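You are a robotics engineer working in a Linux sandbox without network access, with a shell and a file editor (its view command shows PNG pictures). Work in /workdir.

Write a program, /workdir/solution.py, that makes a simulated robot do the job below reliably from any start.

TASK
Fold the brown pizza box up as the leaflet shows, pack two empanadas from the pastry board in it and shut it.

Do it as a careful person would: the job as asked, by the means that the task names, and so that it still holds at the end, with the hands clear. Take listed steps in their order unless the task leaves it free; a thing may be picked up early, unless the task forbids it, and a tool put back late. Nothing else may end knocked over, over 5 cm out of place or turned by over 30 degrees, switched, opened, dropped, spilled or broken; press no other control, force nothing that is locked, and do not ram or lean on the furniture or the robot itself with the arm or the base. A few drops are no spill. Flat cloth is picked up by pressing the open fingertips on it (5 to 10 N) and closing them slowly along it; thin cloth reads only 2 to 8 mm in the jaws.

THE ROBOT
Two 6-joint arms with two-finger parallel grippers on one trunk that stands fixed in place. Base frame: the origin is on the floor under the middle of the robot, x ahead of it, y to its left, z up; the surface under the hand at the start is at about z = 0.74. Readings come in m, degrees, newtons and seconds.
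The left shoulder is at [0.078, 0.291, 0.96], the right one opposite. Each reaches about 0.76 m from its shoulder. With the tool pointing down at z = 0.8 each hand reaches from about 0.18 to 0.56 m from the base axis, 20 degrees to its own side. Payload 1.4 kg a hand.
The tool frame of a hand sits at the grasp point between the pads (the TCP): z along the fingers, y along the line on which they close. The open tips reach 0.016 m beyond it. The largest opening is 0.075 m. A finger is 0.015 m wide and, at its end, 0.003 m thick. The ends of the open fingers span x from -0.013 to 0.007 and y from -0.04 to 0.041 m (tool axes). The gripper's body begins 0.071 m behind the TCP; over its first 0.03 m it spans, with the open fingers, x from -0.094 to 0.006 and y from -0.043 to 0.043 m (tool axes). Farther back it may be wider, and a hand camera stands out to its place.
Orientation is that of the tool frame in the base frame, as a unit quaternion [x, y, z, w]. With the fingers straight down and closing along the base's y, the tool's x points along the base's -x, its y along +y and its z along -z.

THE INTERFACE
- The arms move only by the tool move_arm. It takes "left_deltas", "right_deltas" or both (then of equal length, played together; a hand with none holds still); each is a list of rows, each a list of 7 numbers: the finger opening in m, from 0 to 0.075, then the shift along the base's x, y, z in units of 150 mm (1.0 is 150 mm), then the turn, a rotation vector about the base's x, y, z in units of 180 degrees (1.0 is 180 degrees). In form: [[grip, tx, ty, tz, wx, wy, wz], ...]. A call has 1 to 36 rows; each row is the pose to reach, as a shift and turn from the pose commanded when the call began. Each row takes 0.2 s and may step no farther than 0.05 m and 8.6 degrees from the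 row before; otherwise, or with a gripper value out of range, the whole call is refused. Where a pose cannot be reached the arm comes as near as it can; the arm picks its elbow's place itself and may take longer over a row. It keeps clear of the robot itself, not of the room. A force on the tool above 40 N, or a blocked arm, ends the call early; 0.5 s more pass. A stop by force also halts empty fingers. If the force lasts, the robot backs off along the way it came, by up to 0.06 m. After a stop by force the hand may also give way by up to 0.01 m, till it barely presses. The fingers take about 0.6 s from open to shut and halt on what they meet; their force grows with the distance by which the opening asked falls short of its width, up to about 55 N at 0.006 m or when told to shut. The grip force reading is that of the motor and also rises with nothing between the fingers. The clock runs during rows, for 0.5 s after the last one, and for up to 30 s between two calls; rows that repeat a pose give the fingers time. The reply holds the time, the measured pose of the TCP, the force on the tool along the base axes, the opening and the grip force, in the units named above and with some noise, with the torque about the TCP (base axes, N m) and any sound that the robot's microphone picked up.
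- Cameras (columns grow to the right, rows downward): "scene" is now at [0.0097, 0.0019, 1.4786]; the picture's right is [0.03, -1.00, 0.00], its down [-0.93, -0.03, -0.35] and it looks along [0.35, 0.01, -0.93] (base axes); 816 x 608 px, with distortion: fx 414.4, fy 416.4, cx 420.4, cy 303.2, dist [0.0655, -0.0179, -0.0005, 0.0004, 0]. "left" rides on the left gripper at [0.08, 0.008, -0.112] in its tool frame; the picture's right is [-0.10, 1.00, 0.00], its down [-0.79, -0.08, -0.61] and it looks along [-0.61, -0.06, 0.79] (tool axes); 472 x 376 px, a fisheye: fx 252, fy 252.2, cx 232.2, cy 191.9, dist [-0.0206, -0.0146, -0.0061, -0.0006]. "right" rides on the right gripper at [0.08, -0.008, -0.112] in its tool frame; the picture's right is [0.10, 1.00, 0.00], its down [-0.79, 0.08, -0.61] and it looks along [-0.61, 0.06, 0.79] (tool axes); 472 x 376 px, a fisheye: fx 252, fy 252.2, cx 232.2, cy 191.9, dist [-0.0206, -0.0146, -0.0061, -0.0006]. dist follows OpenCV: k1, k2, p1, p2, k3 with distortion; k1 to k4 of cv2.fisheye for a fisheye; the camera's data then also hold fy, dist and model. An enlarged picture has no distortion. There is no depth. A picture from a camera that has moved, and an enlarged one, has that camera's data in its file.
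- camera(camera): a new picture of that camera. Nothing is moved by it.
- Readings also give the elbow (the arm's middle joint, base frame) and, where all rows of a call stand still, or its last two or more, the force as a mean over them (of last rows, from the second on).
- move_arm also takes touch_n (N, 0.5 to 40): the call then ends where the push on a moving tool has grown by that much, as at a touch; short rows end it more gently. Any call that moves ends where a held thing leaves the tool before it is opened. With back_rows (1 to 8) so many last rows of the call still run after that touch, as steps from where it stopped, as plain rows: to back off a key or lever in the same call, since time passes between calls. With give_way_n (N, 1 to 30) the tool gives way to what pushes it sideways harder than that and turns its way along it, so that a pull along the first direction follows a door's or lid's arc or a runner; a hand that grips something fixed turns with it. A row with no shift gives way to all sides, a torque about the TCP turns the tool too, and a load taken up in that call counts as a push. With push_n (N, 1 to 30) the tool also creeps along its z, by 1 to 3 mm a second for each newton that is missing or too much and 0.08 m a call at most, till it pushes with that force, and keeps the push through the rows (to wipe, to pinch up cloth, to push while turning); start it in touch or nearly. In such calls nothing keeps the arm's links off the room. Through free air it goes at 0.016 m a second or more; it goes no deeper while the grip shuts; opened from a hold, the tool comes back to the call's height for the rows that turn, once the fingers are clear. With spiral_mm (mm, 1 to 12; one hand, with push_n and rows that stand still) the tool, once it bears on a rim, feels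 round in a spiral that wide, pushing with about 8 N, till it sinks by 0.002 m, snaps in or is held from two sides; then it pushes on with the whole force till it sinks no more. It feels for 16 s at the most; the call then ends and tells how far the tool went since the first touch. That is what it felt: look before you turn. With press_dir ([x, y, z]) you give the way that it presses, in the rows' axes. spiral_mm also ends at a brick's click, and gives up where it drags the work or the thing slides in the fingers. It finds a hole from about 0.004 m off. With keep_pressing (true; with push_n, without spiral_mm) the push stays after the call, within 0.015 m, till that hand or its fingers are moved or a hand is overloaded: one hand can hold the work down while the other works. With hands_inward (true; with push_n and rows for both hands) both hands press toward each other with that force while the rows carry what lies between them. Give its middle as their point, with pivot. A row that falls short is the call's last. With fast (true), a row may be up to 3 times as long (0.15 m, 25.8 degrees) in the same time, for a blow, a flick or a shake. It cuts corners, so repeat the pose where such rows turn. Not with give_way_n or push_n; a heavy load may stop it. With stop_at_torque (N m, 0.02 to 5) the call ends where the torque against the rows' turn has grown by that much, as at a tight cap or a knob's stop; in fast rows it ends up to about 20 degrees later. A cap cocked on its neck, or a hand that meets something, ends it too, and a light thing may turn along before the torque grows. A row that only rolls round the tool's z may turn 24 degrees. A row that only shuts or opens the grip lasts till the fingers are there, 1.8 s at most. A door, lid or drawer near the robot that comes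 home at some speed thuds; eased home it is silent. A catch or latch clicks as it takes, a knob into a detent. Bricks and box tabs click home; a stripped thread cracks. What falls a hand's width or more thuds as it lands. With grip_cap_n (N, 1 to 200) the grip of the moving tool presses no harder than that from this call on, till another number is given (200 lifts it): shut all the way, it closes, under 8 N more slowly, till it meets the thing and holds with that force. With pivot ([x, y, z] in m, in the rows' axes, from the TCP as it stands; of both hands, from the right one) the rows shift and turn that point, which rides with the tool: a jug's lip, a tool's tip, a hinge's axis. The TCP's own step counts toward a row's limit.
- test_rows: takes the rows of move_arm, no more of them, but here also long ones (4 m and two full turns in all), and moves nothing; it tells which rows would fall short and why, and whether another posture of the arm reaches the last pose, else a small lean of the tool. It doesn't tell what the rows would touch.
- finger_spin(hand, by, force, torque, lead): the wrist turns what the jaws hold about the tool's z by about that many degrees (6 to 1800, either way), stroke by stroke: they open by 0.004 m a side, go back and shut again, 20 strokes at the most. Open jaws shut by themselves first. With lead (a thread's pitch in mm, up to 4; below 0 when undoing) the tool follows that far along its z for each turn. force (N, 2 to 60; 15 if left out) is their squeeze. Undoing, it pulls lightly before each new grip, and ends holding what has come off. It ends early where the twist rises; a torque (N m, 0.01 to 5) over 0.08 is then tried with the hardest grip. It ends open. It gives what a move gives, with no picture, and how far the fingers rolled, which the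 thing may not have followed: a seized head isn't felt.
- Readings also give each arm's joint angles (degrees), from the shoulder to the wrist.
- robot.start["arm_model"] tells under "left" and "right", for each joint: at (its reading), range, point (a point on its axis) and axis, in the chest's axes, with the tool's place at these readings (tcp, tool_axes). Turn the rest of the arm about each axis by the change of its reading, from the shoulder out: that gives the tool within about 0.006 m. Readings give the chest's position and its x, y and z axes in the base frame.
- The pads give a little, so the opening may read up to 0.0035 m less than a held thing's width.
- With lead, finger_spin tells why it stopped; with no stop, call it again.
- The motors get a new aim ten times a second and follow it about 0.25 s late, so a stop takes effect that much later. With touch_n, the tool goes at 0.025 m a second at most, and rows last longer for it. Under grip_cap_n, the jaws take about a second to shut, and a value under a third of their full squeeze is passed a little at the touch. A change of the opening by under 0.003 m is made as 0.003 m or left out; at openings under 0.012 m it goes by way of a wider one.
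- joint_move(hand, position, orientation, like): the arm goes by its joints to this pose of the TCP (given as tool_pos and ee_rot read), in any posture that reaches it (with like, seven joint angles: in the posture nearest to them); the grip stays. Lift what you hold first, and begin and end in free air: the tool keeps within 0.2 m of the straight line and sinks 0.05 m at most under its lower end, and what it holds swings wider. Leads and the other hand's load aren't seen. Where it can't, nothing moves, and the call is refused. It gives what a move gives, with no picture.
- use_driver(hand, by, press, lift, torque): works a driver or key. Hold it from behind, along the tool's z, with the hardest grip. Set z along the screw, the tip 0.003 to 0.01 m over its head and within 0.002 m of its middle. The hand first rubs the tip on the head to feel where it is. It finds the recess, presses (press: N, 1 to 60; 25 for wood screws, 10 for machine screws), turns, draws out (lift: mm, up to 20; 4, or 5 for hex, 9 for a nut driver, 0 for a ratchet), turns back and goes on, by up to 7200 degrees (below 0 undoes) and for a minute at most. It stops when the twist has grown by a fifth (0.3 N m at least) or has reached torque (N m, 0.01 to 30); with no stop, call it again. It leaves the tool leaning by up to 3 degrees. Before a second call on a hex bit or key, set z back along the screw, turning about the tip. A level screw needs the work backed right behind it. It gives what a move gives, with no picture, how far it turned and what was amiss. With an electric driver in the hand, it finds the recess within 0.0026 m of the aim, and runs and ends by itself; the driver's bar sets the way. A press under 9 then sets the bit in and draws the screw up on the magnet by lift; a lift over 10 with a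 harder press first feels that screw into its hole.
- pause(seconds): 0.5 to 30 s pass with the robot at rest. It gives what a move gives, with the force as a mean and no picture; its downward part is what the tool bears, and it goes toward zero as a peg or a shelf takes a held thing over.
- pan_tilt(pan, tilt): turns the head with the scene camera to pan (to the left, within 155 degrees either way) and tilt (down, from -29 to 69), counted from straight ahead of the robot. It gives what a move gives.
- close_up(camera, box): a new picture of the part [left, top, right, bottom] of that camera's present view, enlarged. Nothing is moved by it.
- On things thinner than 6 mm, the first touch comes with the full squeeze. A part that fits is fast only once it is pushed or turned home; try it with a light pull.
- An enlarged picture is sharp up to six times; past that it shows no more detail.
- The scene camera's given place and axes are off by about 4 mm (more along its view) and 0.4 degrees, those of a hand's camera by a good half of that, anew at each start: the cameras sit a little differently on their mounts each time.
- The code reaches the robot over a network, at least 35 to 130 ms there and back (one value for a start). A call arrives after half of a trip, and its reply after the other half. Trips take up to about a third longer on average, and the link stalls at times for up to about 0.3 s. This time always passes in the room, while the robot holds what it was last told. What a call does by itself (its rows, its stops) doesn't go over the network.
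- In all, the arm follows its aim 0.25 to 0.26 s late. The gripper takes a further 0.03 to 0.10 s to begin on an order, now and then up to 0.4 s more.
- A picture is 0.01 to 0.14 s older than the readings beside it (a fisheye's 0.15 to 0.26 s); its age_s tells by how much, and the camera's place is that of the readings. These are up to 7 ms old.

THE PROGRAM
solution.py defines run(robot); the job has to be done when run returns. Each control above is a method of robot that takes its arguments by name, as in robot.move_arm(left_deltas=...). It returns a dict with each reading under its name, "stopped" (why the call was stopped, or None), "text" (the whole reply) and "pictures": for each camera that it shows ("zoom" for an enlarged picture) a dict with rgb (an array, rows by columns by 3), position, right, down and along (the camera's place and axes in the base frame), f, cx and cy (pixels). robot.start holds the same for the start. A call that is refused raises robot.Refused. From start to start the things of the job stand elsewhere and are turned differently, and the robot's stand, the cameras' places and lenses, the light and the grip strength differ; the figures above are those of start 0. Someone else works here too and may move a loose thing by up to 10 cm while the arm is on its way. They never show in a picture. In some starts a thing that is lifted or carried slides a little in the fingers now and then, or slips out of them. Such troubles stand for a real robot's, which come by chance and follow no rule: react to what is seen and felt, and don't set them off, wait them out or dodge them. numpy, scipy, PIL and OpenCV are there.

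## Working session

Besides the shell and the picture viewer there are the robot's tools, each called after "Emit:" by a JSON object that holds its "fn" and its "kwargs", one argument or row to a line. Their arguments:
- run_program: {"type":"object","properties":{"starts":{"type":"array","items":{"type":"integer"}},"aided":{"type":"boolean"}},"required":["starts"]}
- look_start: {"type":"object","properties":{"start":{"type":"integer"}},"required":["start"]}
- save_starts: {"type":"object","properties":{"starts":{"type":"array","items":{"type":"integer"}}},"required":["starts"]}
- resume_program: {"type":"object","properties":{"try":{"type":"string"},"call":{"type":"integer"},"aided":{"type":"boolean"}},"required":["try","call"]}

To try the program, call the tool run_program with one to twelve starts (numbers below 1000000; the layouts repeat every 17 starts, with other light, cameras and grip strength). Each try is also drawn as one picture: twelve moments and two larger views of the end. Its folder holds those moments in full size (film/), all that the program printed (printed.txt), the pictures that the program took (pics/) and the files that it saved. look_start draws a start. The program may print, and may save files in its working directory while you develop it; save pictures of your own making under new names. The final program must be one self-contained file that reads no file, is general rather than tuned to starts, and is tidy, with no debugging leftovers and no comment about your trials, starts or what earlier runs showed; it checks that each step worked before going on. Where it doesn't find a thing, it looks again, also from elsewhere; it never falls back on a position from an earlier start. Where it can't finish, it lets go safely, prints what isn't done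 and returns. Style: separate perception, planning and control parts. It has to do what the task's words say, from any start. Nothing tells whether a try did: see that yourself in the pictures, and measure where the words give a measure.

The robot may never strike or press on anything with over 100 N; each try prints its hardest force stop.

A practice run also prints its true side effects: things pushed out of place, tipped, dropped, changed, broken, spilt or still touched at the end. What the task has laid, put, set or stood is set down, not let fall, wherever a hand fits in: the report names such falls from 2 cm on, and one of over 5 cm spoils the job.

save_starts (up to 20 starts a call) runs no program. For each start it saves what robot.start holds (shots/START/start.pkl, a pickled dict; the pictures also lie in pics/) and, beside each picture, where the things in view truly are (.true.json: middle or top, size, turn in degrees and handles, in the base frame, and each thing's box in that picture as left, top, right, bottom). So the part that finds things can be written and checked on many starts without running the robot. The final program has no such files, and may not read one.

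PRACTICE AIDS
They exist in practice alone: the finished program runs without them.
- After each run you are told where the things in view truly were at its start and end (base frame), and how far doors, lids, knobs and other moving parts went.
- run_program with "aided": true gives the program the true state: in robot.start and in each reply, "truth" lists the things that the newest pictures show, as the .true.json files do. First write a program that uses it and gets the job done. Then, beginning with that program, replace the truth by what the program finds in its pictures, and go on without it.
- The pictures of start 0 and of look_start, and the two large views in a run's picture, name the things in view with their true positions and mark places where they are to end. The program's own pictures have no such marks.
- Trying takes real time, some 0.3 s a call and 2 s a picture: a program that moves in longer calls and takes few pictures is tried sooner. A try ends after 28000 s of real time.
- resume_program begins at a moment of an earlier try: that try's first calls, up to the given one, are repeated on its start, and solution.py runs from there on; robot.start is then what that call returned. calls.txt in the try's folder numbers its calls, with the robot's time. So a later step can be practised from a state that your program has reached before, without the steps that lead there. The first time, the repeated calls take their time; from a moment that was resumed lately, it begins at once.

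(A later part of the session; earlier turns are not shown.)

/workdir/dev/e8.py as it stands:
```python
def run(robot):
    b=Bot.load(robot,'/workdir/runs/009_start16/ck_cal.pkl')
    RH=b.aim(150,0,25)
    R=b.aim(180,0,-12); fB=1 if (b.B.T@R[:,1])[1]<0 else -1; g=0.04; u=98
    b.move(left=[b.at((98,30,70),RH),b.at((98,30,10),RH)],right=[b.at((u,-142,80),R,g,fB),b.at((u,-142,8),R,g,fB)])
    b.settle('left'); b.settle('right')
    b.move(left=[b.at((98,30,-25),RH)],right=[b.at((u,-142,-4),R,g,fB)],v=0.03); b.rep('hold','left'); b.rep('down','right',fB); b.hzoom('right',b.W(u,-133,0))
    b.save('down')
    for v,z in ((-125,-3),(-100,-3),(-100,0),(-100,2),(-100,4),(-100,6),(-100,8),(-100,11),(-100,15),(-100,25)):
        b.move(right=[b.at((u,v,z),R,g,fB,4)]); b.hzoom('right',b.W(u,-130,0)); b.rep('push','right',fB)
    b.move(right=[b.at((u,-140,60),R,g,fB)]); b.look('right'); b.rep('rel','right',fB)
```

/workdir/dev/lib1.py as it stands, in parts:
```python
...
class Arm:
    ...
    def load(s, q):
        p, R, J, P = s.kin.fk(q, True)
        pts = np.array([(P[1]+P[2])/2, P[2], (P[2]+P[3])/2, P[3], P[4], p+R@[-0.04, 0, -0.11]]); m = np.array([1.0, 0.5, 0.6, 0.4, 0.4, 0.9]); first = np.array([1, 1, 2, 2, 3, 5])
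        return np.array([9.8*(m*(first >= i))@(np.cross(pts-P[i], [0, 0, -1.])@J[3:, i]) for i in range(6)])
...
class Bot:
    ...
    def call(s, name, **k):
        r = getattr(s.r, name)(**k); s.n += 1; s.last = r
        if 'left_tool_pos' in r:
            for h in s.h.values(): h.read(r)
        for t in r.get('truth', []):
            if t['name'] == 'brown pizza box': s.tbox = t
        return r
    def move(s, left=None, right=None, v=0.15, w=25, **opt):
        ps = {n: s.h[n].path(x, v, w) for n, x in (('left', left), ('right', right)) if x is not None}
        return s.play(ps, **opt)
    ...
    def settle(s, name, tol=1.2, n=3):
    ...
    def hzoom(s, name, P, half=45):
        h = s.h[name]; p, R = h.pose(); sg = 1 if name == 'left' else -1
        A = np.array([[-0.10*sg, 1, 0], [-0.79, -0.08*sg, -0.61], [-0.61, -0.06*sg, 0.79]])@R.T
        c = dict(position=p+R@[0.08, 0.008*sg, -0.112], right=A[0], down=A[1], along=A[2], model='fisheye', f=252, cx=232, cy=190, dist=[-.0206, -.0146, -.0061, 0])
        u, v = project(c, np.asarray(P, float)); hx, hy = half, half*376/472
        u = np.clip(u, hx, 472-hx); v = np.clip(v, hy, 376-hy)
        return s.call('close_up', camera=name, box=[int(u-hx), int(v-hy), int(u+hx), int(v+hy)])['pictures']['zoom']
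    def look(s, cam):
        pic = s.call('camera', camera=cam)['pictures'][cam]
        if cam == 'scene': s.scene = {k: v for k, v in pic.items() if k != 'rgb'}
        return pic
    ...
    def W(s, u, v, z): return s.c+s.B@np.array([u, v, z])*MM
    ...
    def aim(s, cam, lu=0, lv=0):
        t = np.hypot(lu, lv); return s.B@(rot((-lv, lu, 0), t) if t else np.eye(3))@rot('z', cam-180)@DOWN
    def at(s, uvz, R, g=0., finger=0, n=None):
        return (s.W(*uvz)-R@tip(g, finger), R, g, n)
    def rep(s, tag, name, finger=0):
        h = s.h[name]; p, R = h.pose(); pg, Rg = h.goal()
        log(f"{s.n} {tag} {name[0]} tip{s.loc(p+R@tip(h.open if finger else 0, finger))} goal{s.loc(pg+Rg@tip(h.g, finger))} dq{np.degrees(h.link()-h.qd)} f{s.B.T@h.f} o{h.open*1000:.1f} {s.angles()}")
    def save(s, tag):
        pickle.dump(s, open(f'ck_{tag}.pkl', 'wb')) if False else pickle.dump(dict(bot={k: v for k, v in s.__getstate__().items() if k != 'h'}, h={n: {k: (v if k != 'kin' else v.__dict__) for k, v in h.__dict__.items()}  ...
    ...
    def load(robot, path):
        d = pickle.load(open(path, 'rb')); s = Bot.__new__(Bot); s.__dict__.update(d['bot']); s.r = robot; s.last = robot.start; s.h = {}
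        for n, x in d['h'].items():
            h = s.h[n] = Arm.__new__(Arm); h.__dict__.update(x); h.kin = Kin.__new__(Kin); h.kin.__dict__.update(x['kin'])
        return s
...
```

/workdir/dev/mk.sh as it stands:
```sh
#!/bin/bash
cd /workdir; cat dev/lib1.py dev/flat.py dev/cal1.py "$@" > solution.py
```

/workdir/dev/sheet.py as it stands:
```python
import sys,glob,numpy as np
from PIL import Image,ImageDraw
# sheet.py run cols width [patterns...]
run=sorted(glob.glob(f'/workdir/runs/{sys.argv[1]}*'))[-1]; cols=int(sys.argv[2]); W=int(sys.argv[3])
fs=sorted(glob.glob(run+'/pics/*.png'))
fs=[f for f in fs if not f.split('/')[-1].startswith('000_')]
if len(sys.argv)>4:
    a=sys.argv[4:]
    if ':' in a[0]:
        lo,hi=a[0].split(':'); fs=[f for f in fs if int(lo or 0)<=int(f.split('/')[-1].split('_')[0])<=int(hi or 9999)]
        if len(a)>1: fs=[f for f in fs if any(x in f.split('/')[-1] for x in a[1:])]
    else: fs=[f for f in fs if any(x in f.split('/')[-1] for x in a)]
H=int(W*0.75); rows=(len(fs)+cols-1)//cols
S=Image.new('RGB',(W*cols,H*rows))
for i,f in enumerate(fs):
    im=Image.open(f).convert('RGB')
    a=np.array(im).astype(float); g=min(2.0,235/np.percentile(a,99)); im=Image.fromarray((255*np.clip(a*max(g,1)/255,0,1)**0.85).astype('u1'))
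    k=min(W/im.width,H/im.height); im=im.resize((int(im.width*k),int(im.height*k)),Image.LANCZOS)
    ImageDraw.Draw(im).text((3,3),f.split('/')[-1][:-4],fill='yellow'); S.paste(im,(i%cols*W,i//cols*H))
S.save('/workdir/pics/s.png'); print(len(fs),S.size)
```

Emit:
{"fn": "resume_program", "kwargs": {
  "try": "runs/009_start16",
  "call": 23,
  "aided": true
}}

```text
start 16: the program crashed; ended at 54 s after 0 calls; force stops 0; side effects: none; picture: runs/013_start16/film.png
truly, at the start (base frame, m): brown pizza box middle [0.387, 0.152, 0.741], turned -6.0 degrees; empanada middle [0.333, -0.188, 0.769], turned 117.0 degrees; brown pizza box inside top [0.387, 0.153, 0.743], turned -6.0 degrees; empanada middle [0.41, -0.136, 0.769], turned 129.0 degrees; pastry board middle [0.372, -0.162, 0.747], turned 124.0 degrees; brown pizza box left side middle [0.285, 0.163, 0.741], turned to 0.0 degrees (shut 90.0, open 0.0); brown pizza box left front ear middle [0.274, 0.063, 0.741], turned to -0.0 degrees (shut 90.0, open 0.0); brown pizza box front wall middle [0.377, 0.054, 0.741], turned to -0.0 degrees (shut 90.0, open 0.0); brown pizza box wall top middle [0.374, 0.029, 0.741], turned to -0.0 degrees (shut 90.0, open 0.0); brown pizza box inner wall middle [0.372, 0.005, 0.741], turned to 0.0 degrees (shut 90.0, open 0.0); brown pizza box left back ear middle [0.295, 0.26, 0.741], turned to 0.0 degrees (shut 90.0, open 0.0); brown pizza box back wall middle [0.398, 0.249, 0.741], turned to -0.0 degrees (shut 90.0, open 0.0); brown pizza box right side middle [0.49, 0.141, 0.741], turned to 0.0 degrees (shut 90.0, open 0.0); brown pizza box right front ear middle [0.479, 0.041, 0.741], turned to -0.0 degrees (shut 90.0, open 0.0); brown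 pizza box right back ear middle [0.5, 0.238, 0.741], turned to 0.0 degrees (shut 90.0, open 0.0); brown pizza box left lid wing middle [0.315, 0.354, 0.741], turned to 0.0 degrees (shut 90.0, open 0.0)
truly, at the end (base frame, m): brown pizza box middle [0.387, 0.152, 0.741], turned -6.0 degrees; empanada middle [0.333, -0.188, 0.769], turned 117.0 degrees; brown pizza box inside top [0.387, 0.153, 0.743], turned -6.0 degrees; empanada middle [0.41, -0.136, 0.769], turned 129.0 degrees; brown pizza box left lid wing middle [0.315, 0.354, 0.741], turned to 0.0 degrees (shut 90.0, open 0.0); new sieve middle [0.36, -0.46, 0.786], turned -90.0 degrees; brown pizza box lid flap middle [0.417, 0.43, 0.741], turned to 0.0 degrees (shut 90.0, open 0.0); rusty sieve middle [0.47, -0.38, 0.786], turned -90.0 degrees; pastry board middle [0.372, -0.162, 0.747], turned 124.0 degrees; brown pizza box lid middle [0.408, 0.342, 0.741], turned to 0.0 degrees (shut 90.0, open 0.0); ring nut middle [0.26, -0.49, 0.75], turned 180.0 degrees; brown pizza box left back ear middle [0.295, 0.26, 0.741], turned to 0.0 degrees (shut 90.0, open 0.0); brown pizza box back wall middle [0.398, 0.249, 0.741], turned to -0.0 degrees (shut 90.0, open 0.0); brown pizza box right lid wing middle [0.501, 0.335, 0.741], turned to 0.0 degrees (shut 90.0, open 0.0); brown pizza box left side middle [0.285, 0.163, 0.741], turned to 0.0 degrees (shut 90.0, open 0.0); brown pizza box right back ear middle [0.5, 0.238, 0.741], turned to 0.0 degrees (shut 90.0, open 0.0)
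truly, parts that move: brown pizza box left side turns from 90 (shut) to 0 (open) degrees: 0 at the start, 0 to 0 on the way, 0 at the end; brown pizza box left front ear turns from 90 (shut) to 0 (open) degrees: -0 at the start, -0 to -0 on the way, -0 at the end; brown pizza box front wall turns from 90 (shut) to 0 (open) degrees: -0 at the start, -0 to -0 on the way, -0 at the end; brown pizza box wall top turns from 90 (shut) to 0 (open) degrees: -0 at the start, -0 to -0 on the way, -0 at the end; brown pizza box inner wall turns from 90 (shut) to 0 (open) degrees: 0 at the start, 0 to 0 on the way, 0 at the end; brown pizza box left back ear turns from 90 (shut) to 0 (open) degrees: 0 at the start, 0 to 0 on the way, 0 at the end; brown pizza box back wall turns from 90 (shut) to 0 (open) degrees: -0 at the start, -0 to -0 on the way, -0 at the end; brown pizza box right side turns from 90 (shut) to 0 (open) degrees: 0 at the start, 0 to 0 on the way, 0 at the end
Traceback (most recent call last):
  File "solution.py", line 272, in run
    b.move(left=[b.at((98,30,70),RH),b.at((98,30,10),RH)],right=[b.at((u,-142,80),R,g,fB),b.at((u,-142,8),R,g,fB)])
    ~~~~~~^^^^^^^^^^^^^^^^^^^^^^^^^^^^^^^^^^^^^^^^^^^^^^^^^^^^^^^^^^^^^^^^^^^^^^^^^^^^^^^^^^^^^^^^^^^^^^^^^^^^^^^^^
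  File "solution.py", line 115, in move
    ps = {n: s.h[n].path(x, v, w) for n, x in (('left', left), ('right', right)) if x is not None}
             ~~~~~~~~~~~^^^^^^^^^
  File "solution.py", line 82, in path
    q = s.solve(p+(p1-p)*t, rexp(rv*t)@R, q); out.append((q, g+(g1-g)*t))
  File "solution.py", line 70, in solve
    if not ok: raise Unreachable(f'{s.name} {p*1000} {np.degrees(q)}')
               ^^^^^^^^^^^^^^^^^^^^^^^^^^^^^^^^^^^^^^^^^^^^^^^^^^^^^^^
<run_path>.Unreachable: right [474.8  16.3 839.8] [31.4 77.  13.8 81.8 80.5 38. ]
```

```bash
cd /workdir; cat runs/013*/log.txt | cut -c1-150;  python3 dev/sheet.py 013 4 400
```

```text
cat: 'runs/013*/log.txt': No such file or directory
Traceback (most recent call last):
AttributeError: '_idat' object has no attribute 'fileno'

During handling of the above exception, another exception occurred:

Traceback (most recent call last):
  File "/workdir/dev/sheet.py", line 20, in <module>
    S.save('/workdir/pics/s.png'); print(len(fs),S.size)
    ~~~~~~^^^^^^^^^^^^^^^^^^^^^^^
ValueError: cannot write empty image
```

View /workdir/pics/s.png

```bash
cd /workdir; sed -i 's/u=98/u=-98/; s/((98,30/((-98,30/g' dev/e8.py; dev/mk.sh dev/e8.py; python3 dev/dry.py 16 2>&1 | tail -1
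```

```text
dry ok 25 calls 21 s
```

Emit:
{"fn": "resume_program", "kwargs": {
  "try": "runs/009_start16",
  "call": 23,
  "aided": true
}}

```text
start 16: the program ran to its end; ended at 79 s after 26 calls; force stops 0; side effects: empanada box left side is still touched; picture: runs/014_start16/film.png
truly, at the start (base frame, m): brown pizza box middle [0.387, 0.152, 0.741], turned -6.0 degrees; empanada middle [0.333, -0.188, 0.769], turned 117.0 degrees; brown pizza box inside top [0.387, 0.153, 0.743], turned -6.0 degrees; empanada middle [0.41, -0.136, 0.769], turned 129.0 degrees; pastry board middle [0.372, -0.162, 0.747], turned 124.0 degrees; brown pizza box left side middle [0.285, 0.163, 0.741], turned to 0.0 degrees (shut 90.0, open 0.0); brown pizza box left front ear middle [0.274, 0.063, 0.741], turned to -0.0 degrees (shut 90.0, open 0.0); brown pizza box front wall middle [0.377, 0.054, 0.741], turned to -0.0 degrees (shut 90.0, open 0.0); brown pizza box wall top middle [0.374, 0.029, 0.741], turned to -0.0 degrees (shut 90.0, open 0.0); brown pizza box inner wall middle [0.372, 0.005, 0.741], turned to 0.0 degrees (shut 90.0, open 0.0); brown pizza box left back ear middle [0.295, 0.26, 0.741], turned to 0.0 degrees (shut 90.0, open 0.0); brown pizza box back wall middle [0.398, 0.249, 0.741], turned to -0.0 degrees (shut 90.0, open 0.0); brown pizza box right side middle [0.49, 0.141, 0.741], turned to 0.0 degrees (shut 90.0, open 0.0); brown pizza box right front ear middle [0.479, 0.041, 0.741], turned to -0.0 degrees (shut 90.0, open 0.0); brown pizza box right back ear middle [0.5, 0.238, 0.741], turned to 0.0 degrees (shut 90.0, open 0.0); brown pizza box left lid wing middle [0.315, 0.354, 0.741], turned to 0.0 degrees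 (shut 90.0, open 0.0)
truly, at the end (base frame, m): brown pizza box middle [0.387, 0.15, 0.741], turned -6.0 degrees; empanada middle [0.333, -0.188, 0.769], turned 117.0 degrees; brown pizza box inside top [0.387, 0.152, 0.743], turned -6.0 degrees; empanada middle [0.41, -0.136, 0.769], turned 129.0 degrees; brown pizza box left side middle [0.285, 0.162, 0.741], turned to -0.0 degrees (shut 90.0, open 0.0); brown pizza box left back ear middle [0.295, 0.259, 0.742], turned to 0.2 degrees (shut 90.0, open 0.0); brown pizza box left front ear middle [0.274, 0.062, 0.743], turned to 2.7 degrees (shut 90.0, open 0.0); brown pizza box back wall middle [0.398, 0.248, 0.742], turned to 0.0 degrees (shut 90.0, open 0.0); brown pizza box wall top middle [0.374, 0.028, 0.742], turned to -0.0 degrees (shut 90.0, open 0.0); brown pizza box inner wall middle [0.371, 0.004, 0.742], turned to -0.0 degrees (shut 90.0, open 0.0); brown pizza box front wall middle [0.377, 0.053, 0.742], turned to -0.0 degrees (shut 90.0, open 0.0); brown pizza box left lid wing middle [0.315, 0.353, 0.742], turned to 0.0 degrees (shut 90.0, open 0.0); brown pizza box lid middle [0.408, 0.341, 0.742], turned to -0.0 degrees (shut 90.0, open 0.0); brown pizza box right side middle [0.49, 0.139, 0.742], turned to -0.0 degrees (shut 90.0, open 0.0); brown pizza box right back ear middle [0.5, 0.236, 0.742], turned to 0.0 degrees (shut 90.0, open 0.0); brown pizza box right front ear middle [0.479, 0.04, 0.742], turned to -0.0 degrees (shut 90.0, open 0.0)
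truly, parts that move: brown pizza box left side turns from 90 (shut) to 0 (open) degrees: 0 at the start, 0 to 0 on the way, -0 at the end; brown pizza box left front ear turns from 90 (shut) to 0 (open) degrees: -0 at the start, -0 to 14.1 on the way, 2.7 at the end; brown pizza box front wall turns from 90 (shut) to 0 (open) degrees: -0 at the start, -0 to -0 on the way, -0 at the end; brown pizza box wall top turns from 90 (shut) to 0 (open) degrees: -0 at the start, -0 to -0 on the way, -0 at the end; brown pizza box inner wall turns from 90 (shut) to 0 (open) degrees: 0 at the start, 0 to 0 on the way, -0 at the end; brown pizza box left back ear turns from 90 (shut) to 0 (open) degrees: 0 at the start, 0 to 0.2 on the way, 0.2 at the end; brown pizza box back wall turns from 90 (shut) to 0 (open) degrees: -0 at the start, -0 to -0 on the way, 0 at the end; brown pizza box right side turns from 90 (shut) to 0 (open) degrees: 0 at the start, 0 to 0 on the way, -0 at the end
```

```bash
cd /workdir; cat runs/014*/log.txt | cut -c1-150;  python3 dev/sheet.py 014 4 400
```

```text
26 hold l tip[-98.6  29.3   0.9] goal[-98.  30. -25.] dq[-0.8 -4.5 -1.3  6.8 -1.1  1.1] f[-3.   8.6 31.2] o0.0 LBE=0.2 | box [0.387, 0.151, 0.741] -6.
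26 down r tip[ -96.7 -141.5   -0. ] goal[ -98. -142.   -4.] dq[-0.  -0.8  0.2  0.1  0.3  0.3] f[0.  0.5 6.4] o40.0 LBE=0.2 | box [0.387, 0.151, 0.741]
CHECKPOINT down call 27
29 push r tip[ -96.3 -139.5    0.1] goal[ -98. -125.   -3.] dq[-0.8 -0.7  0.3  2.8  1.2 -0.3] f[-3.1 -9.4  6.3] o40.0 LBE=0.2 | box [0.387, 0.151, 0.7
31 push r tip[ -97.1 -137.8    0.1] goal[ -98. -100.   -3.] dq[-1.4 -1.1  0.8  6.8  3.2 -1.3] f[ -3.3 -13.3   8.2] o40.4 LBE=0.2 | box [0.387, 0.151, 
33 push r tip[ -96.1 -126.4    1.5] goal[ -98. -100.   -0.] dq[-0.8 -0.6  0.2  5.   3.1 -0.6] f[ 2.  -2.8 -0.5] o40.4 LBE=0.2 | box [0.387, 0.151, 0.7
35 push r tip[ -96.  -126.4    1.7] goal[ -98. -100.    2.] dq[-0.8 -0.4  0.3  4.8  3.1 -0.6] f[ 0.7 -4.  -0.8] o40.4 LBE=0.2 | box [0.387, 0.151, 0.7
37 push r tip[ -96.  -126.4    1.9] goal[ -98. -100.    4.] dq[-0.8 -0.1  0.3  4.5  3.1 -0.6] f[ 1.3 -5.1 -2.4] o40.4 LBE=0.2 | box [0.387, 0.151, 0.7
39 push r tip[ -95.8 -126.4    2. ] goal[ -98. -100.    6.] dq[-0.8  0.   0.5  4.   3.  -0.7] f[ 1.6 -2.5 -3.5] o40.4 LBE=0.2 | box [0.387, 0.151, 0.7
41 push r tip[ -95.9 -126.7    2. ] goal[ -98. -100.    8.] dq[-0.8  0.2  0.7  3.6  3.  -0.7] f[ 1.2 -2.3 -3.7] o40.4 LBE=0.2 | box [0.387, 0.151, 0.7
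43 push r tip[ -95.8 -126.7    3.3] goal[ -98. -100.   11.] dq[-0.9  0.4  0.7  3.4  3.  -0.7] f[ 0.9 -2.7 -4. ] o40.4 LBE=0.2 LFE=0.9 | box [0.387, 0.
45 push r tip[ -95.8 -126.8    6.4] goal[ -98. -100.   15.] dq[-0.9  0.5  0.8  3.2  3.  -0.7] f[ 1.  -3.3 -3.9] o40.4 LBE=0.2 LFE=4.0 | box [0.387, 0.
47 push r tip[ -96.  -125.3   16. ] goal[ -98. -100.   25.] dq[-0.7  0.4  1.   2.7  3.1 -0.6] f[ 0.8 -4.4 -4.3] o40.0 LBE=0.2 LFE=14.1 | box [0.387, 0
49 rel r tip[-100.3 -142.7   59.8] goal[ -98. -140.   60.] dq[-0.   0.2 -0.2  0.9 -0.2 -0.4] f[ 3.4  7.4 -2. ] o40.0 LBE=0.2 LFE=2.7 | box [0.387, 0.1
12 (1600, 900)
```

View /workdir/pics/s.png

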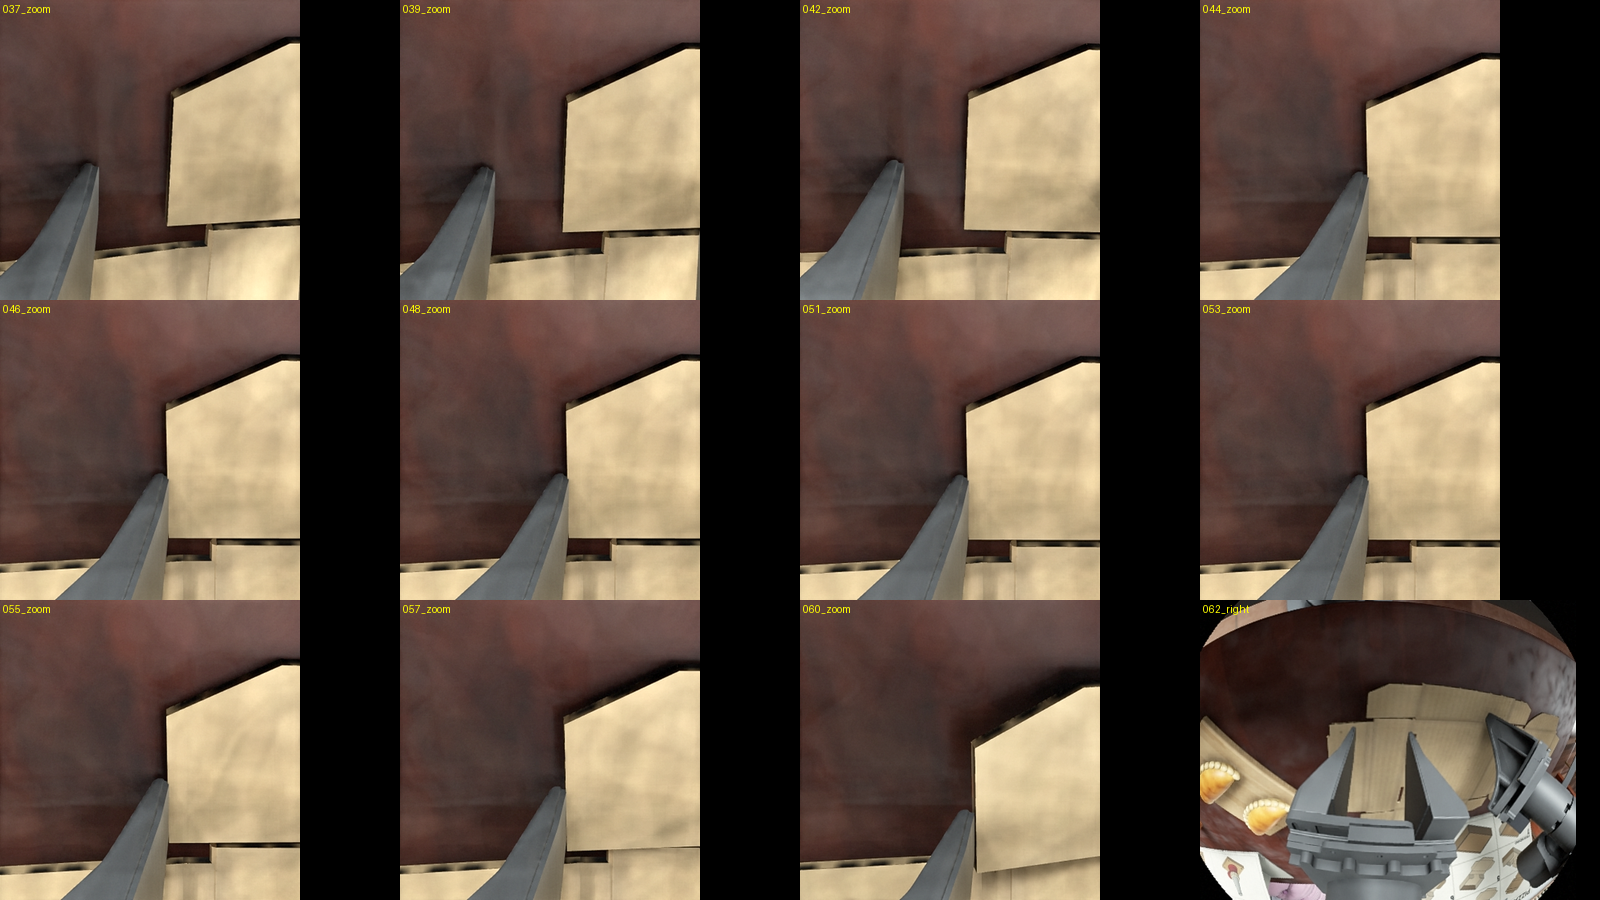

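```bash
cd /workdir
cat > dev/e9.py <<'EOF'
def run(robot):
    b=Bot.load(robot,'/workdir/runs/009_start16/ck_cal.pkl')
    RH=b.aim(150,0,25)
    R=b.aim(180,0,-12); fB=1 if (b.B.T@R[:,1])[1]<0 else -1; g=0.06; u=-98
    b.move(left=[b.at((-98,60,70),RH),b.at((-98,60,10),RH)],right=[b.at((u,-134,80),R,g,fB),b.at((u,-134,8),R,g,fB)])
    b.settle('right')
    b.move(left=[b.at((-98,60,-12),RH)],right=[b.at((u,-134,-3),R,g,fB)],v=0.03); b.rep('hold','left'); b.rep('down','right',fB)
    b.move(right=[b.at((u,-100,-2),R,g,fB,5),b.at((u,-100,20),R,g,fB,10)]); b.rep('lift','right',fB)
    for v,z in ((-95,20),(-77,22),(-58,22),(-42,14)):
        b.move(right=[b.at((u,v,z),R,g,fB)],v=0.06); b.look('right'); b.rep('push','right',fB)
        b.move(right=[b.at((u,max(v-45,-130),z*0.6),R,g,fB)],v=0.06); b.look('right'); b.rep('back','right',fB)
        b.call('pause',seconds=4); b.rep('4s','right',fB)
    b.move(left=[b.at((-98,60,70),RH)],right=[b.at((u,-120,100),R,g,fB)]); b.look('right');b.call('pause',seconds=10); b.rep('10s','right',fB)
    # near side
    RH=b.aim(200,10,-25); R=b.aim(90,-10,10); fB=1 if (b.B.T@R[:,1])[0]<0 else -1; v=30
    b.move(right=[b.at((-30,-50,80),RH),b.at((-30,-50,10),RH)],left=[b.at((-129,v,70),R,g,fB),b.at((-129,v,8),R,g,fB)]); b.settle('left')
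    b.move(right=[b.at((-30,-50,-12),RH)],left=[b.at((-129,v,-3),R,g,fB)],v=0.03); b.rep('hold','right'); b.rep('down','left',fB); b.hzoom('left',b.W(-125,v,0))
    b.save('side')
    b.move(left=[b.at((-95,v,-2),R,g,fB,5)]); b.rep('push','left',fB); b.hzoom('left',b.W(-125,v,0))
    for z in (4,10,20):
        b.move(left=[b.at((-95,v,z),R,g,fB,4)]); b.hzoom('left',b.W(-125,v,0)); b.rep('lift','left',fB)
    for u,z in ((-82,22),(-65,22),(-50,14)):
        b.move(left=[b.at((u,v,z),R,g,fB)],v=0.06); b.look('left'); b.rep('push','left',fB)
        b.move(left=[b.at((max(u-50,-130),v,z*0.6),R,g,fB)],v=0.06); b.look('left'); b.rep('back','left',fB)
        b.call('pause',seconds=4); b.rep('4s','left',fB)
EOF
sed -i 's/ | box {t\[.B.\]\[.centre.\]} {t\[.B.\]\[.yaw.\]} tilt {t\[.B.\]\[.tilt.\]}/ |{np.round(s.loc(np.array(t["B"]["centre"]))).astype(int)}{t["B"]["yaw"]:.0f},{t["B"]["tilt"]}/' dev/lib1.py; sed -i 's/ dq{np.degrees(h.link()-h.qd)} f{s.B.T@h.f} o{h.open\*1000:.1f}/ f{(s.B.T@h.f).round().astype(int)} o{h.open*1000:.0f}/' dev/lib1.py;  dev/mk.sh dev/e9.py; python3 dev/dry.py 16 2>&1 | tail -1; tail -1 /tmp/dry/log.txt
```

```text
dry ok 52 calls 48 s
75 4s l tip[-100.    30.     8.4] goal[-100.    30.     8.4] f[-1  0  0] o60  |[0 0 1]-6,0
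```

Emit:
{"fn": "resume_program", "kwargs": {
  "try": "runs/009_start16",
  "call": 23,
  "aided": true
}}

```text
start 16: the program ran to its end; ended at 154 s after 56 calls; force stops 0; side effects: empanada box is still touched; picture: runs/015_start16/film.png
truly, at the start (base frame, m): brown pizza box middle [0.387, 0.152, 0.741], turned -6.0 degrees; empanada middle [0.333, -0.188, 0.769], turned 117.0 degrees; brown pizza box inside top [0.387, 0.153, 0.743], turned -6.0 degrees; empanada middle [0.41, -0.136, 0.769], turned 129.0 degrees; pastry board middle [0.372, -0.162, 0.747], turned 124.0 degrees; brown pizza box left side middle [0.285, 0.163, 0.741], turned to 0.0 degrees (shut 90.0, open 0.0); brown pizza box left front ear middle [0.274, 0.063, 0.741], turned to -0.0 degrees (shut 90.0, open 0.0); brown pizza box front wall middle [0.377, 0.054, 0.741], turned to -0.0 degrees (shut 90.0, open 0.0); brown pizza box wall top middle [0.374, 0.029, 0.741], turned to -0.0 degrees (shut 90.0, open 0.0); brown pizza box inner wall middle [0.372, 0.005, 0.741], turned to 0.0 degrees (shut 90.0, open 0.0); brown pizza box left back ear middle [0.295, 0.26, 0.741], turned to 0.0 degrees (shut 90.0, open 0.0); brown pizza box back wall middle [0.398, 0.249, 0.741], turned to -0.0 degrees (shut 90.0, open 0.0); brown pizza box right side middle [0.49, 0.141, 0.741], turned to 0.0 degrees (shut 90.0, open 0.0); brown pizza box right front ear middle [0.479, 0.041, 0.741], turned to -0.0 degrees (shut 90.0, open 0.0); brown pizza box right back ear middle [0.5, 0.238, 0.741], turned to 0.0 degrees (shut 90.0, open 0.0); brown pizza box left lid wing middle [0.315, 0.354, 0.741], turned to 0.0 degrees (shut 90.0, open 0.0)
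truly, at the end (base frame, m): brown pizza box middle [0.395, 0.148, 0.741], turned -10.0 degrees; empanada middle [0.333, -0.188, 0.769], turned 117.0 degrees; brown pizza box inside top [0.396, 0.15, 0.743], turned -10.0 degrees; empanada middle [0.41, -0.136, 0.769], turned 129.0 degrees; brown pizza box left side middle [0.294, 0.166, 0.742], turned to 0.0 degrees (shut 90.0, open 0.0); brown pizza box front wall middle [0.379, 0.051, 0.742], turned to 0.0 degrees (shut 90.0, open 0.0); brown pizza box left back ear middle [0.311, 0.262, 0.742], turned to 0.1 degrees (shut 90.0, open 0.0); brown pizza box wall top middle [0.375, 0.027, 0.742], turned to -0.0 degrees (shut 90.0, open 0.0); brown pizza box left front ear middle [0.277, 0.067, 0.742], turned to 1.4 degrees (shut 90.0, open 0.0); brown pizza box inner wall middle [0.37, 0.003, 0.742], turned to -0.0 degrees (shut 90.0, open 0.0); brown pizza box back wall middle [0.412, 0.245, 0.742], turned to 0.0 degrees (shut 90.0, open 0.0); brown pizza box right side middle [0.497, 0.131, 0.742], turned to 0.0 degrees (shut 90.0, open 0.0); brown pizza box right front ear middle [0.48, 0.032, 0.742], turned to 0.0 degrees (shut 90.0, open 0.0); brown pizza box left lid wing middle [0.336, 0.355, 0.742], turned to 0.0 degrees (shut 90.0, open 0.0); brown pizza box lid middle [0.428, 0.337, 0.742], turned to -0.0 degrees (shut 90.0, open 0.0); brown pizza box right back ear middle [0.513, 0.227, 0.742], turned to 0.0 degrees (shut 90.0, open 0.0)
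truly, parts that move: brown pizza box left side turns from 90 (shut) to 0 (open) degrees: 0 at the start, 0 to 0 on the way, 0 at the end; brown pizza box left front ear turns from 90 (shut) to 0 (open) degrees: -0 at the start, -0 to 14.4 on the way, 1.4 at the end; brown pizza box front wall turns from 90 (shut) to 0 (open) degrees: -0 at the start, -0 to -0 on the way, 0 at the end; brown pizza box wall top turns from 90 (shut) to 0 (open) degrees: -0 at the start, -0 to -0 on the way, -0 at the end; brown pizza box inner wall turns from 90 (shut) to 0 (open) degrees: 0 at the start, 0 to 0 on the way, -0 at the end; brown pizza box left back ear turns from 90 (shut) to 0 (open) degrees: 0 at the start, 0 to 0.1 on the way, 0.1 at the end; brown pizza box back wall turns from 90 (shut) to 0 (open) degrees: -0 at the start, -0 to -0 on the way, 0 at the end; brown pizza box right side turns from 90 (shut) to 0 (open) degrees: 0 at the start, 0 to 0 on the way, 0 at the end
```

```bash
cd /workdir; cat runs/015*/log.txt | cut -c1-150;  python3 dev/sheet.py 015 5 320
```

```text
28 hold l tip[-97.7  60.2   3.1] goal[-98.  60. -12.] f[-3  4 21] o0 LBE=0.1 |[ 0 -1  2]-6,0
28 down r tip[ -96.7 -133.4    0.5] goal[ -98. -134.   -3.] f[2 0 5] o59 LBE=0.1 |[ 0 -1  2]-6,0
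29 lift r tip[ -96.8 -125.6   12.2] goal[ -98. -100.   20.] f[ 1 -4 -4] o59 LBE=0.1 LFE=9.8 |[ 0 -1  2]-6,0
31 push r tip[ -97.5 -124.7   15.3] goal[-98. -95.  20.] f[ -3 -12   2] o59 LBE=0.1 LFE=12.7 |[ 0 -1  2]-6,0
33 back r tip[ -99.6 -128.8   12.2] goal[ -98. -130.   12.] f[ 4  7 -3] o59 LBE=0.1 LFE=1.4 |[ 0 -1  2]-6,0
34 4s r tip[ -99.3 -128.3   12.4] goal[ -98. -130.   12.] f[ 4  7 -3] o59 LBE=0.1 LFE=1.4 |[ 0 -2  2]-6,0
36 push r tip[-97.3 -77.4  21. ] goal[-98. -77.  22.] f[-4 -9  1] o59 LBE=0.1 LFE=1.4 |[ 0 -2  2]-6,0
38 back r tip[ -98.6 -119.8   13.4] goal[ -98.  -122.    13.2] f[ 4  7 -2] o59 LBE=0.1 LFE=1.4 |[ 0 -2  2]-6,0
39 4s r tip[ -98.5 -119.9   13.3] goal[ -98.  -122.    13.2] f[ 3  7 -3] o59 LBE=0.1 LFE=1.4 |[ 0 -3  2]-6,0
41 push r tip[-97.  -58.   21.3] goal[-98. -58.  22.] f[-5 -9  1] o59 LBE=0.1 LFE=1.4 |[ 0 -3  2]-6,0
43 back r tip[ -99.3 -101.4   14.1] goal[ -98.  -103.    13.2] f[ 3  8 -3] o59 LBE=0.1 LFE=1.4 |[-1 -3  2]-6,0
44 4s r tip[ -99. -101.   14.] goal[ -98.  -103.    13.2] f[ 4  8 -3] o59 LBE=0.1 LFE=1.4 |[-1 -4  2]-6,0
46 push r tip[-97.8 -42.6  12.3] goal[-98. -42.  14.] f[ -4 -11   2] o59 LBE=0.1 LFE=1.4 |[-1 -4  2]-7,0
48 back r tip[-99.9 -84.9   9.3] goal[-98.  -87.    8.4] f[ 5  8 -3] o59 LBE=0.1 LFE=1.4 |[-1 -4  2]-7,0
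49 4s r tip[-99.7 -85.    9. ] goal[-98.  -87.    8.4] f[ 4  9 -3] o59 LBE=0.1 LFE=1.4 |[-1 -4  2]-7,0
52 10s r tip[ -98.4 -117.2  101. ] goal[ -98. -120.  100.] f[ 1  3 -3] o59 LBE=0.1 LFE=1.4 |[-1 -4  2]-7,0
55 hold r tip[-32.9 -48.6   1.2] goal[-30. -50. -12.] f[-2 -3  7] o0 LBE=0.1 LFE=1.4 |[-1 -4  1]-7,0
55 down l tip[-129.7   30.1    0.9] goal[-129.   30.   -3.] f[-2 -1 11] o60 LBE=0.1 LFE=1.4 |[-1 -4  1]-7,0
CHECKPOINT side call 56
57 push l tip[-126.8   30.6    0.4] goal[-95.  30.  -2.] f[-10  -2  13] o60 LBE=0.1 LFE=1.4 |[-1 -4  1]-7,0
60 lift l tip[-121.2   31.8    1.2] goal[-95.  30.   4.] f[-3 -2 -4] o60 LBE=0.1 LFE=1.4 |[ 4 -3  1]-8,0
62 lift l tip[-101.9   27.     9.7] goal[-95.  30.  10.] f[-1 -2 -4] o60 LBE=0.1 LFE=1.4 |[ 7 -2  1]-10,0
64 lift l tip[-96.8  25.1  18.7] goal[-95.  30.  20.] f[ 0 -2 -6] o60 LBE=0.1 LFE=1.4 |[ 7 -2  1]-10,0
66 push l tip[-82.5  25.3  21.2] goal[-82.  30.  22.] f[-6  0  2] o60 LBE=0.1 LFE=1.4 |[ 7 -2  1]-10,0
68 back l tip[-129.6   30.6   13. ] goal[-130.    30.    13.2] f[ 5  1 -4] o60 LBE=0.1 LFE=1.4 |[ 7 -2  1]-10,0
69 4s l tip[-129.3   30.6   13. ] goal[-130.    30.    13.2] f[ 5  0 -3] o60 LBE=0.1 LFE=1.4 |[ 7 -2  1]-10,0
71 push l tip[-64.9  29.3  21. ] goal[-65.  30.  22.] f[-6  0  1] o60 LBE=0.1 LFE=1.4 |[ 7 -2  1]-10,0
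73 back l tip[-114.2   30.2   12.8] goal[-115.    30.    13.2] f[ 5  0 -2] o60 LBE=0.1 LFE=1.4 |[ 7 -2  1]-10,0
74 4s l tip[-114.    30.2   13.1] goal[-115.    30.    13.2] f[ 5  0 -3] o60 LBE=0.1 LFE=1.4 |[ 7 -2  1]-10,0
76 push l tip[-63.4  29.4  15. ] goal[-50.  30.  14.] f[-11   2   6] o60 LBE=0.1 LFE=1.4 |[ 8 -3  1]-10,0
78 back l tip[-98.6  30.7   8.3] goal[-100.    30.     8.4] f[ 6  0 -3] o60 LBE=0.1 LFE=1.4 |[ 8 -3  1]-10,0
79 4s l tip[-99.5  31.2   7.8] goal[-100.    30.     8.4] f[ 5  0 -3] o60 LBE=0.1 LFE=1.4 |[ 8 -3  1]-10,0
20 (1600, 960)
```

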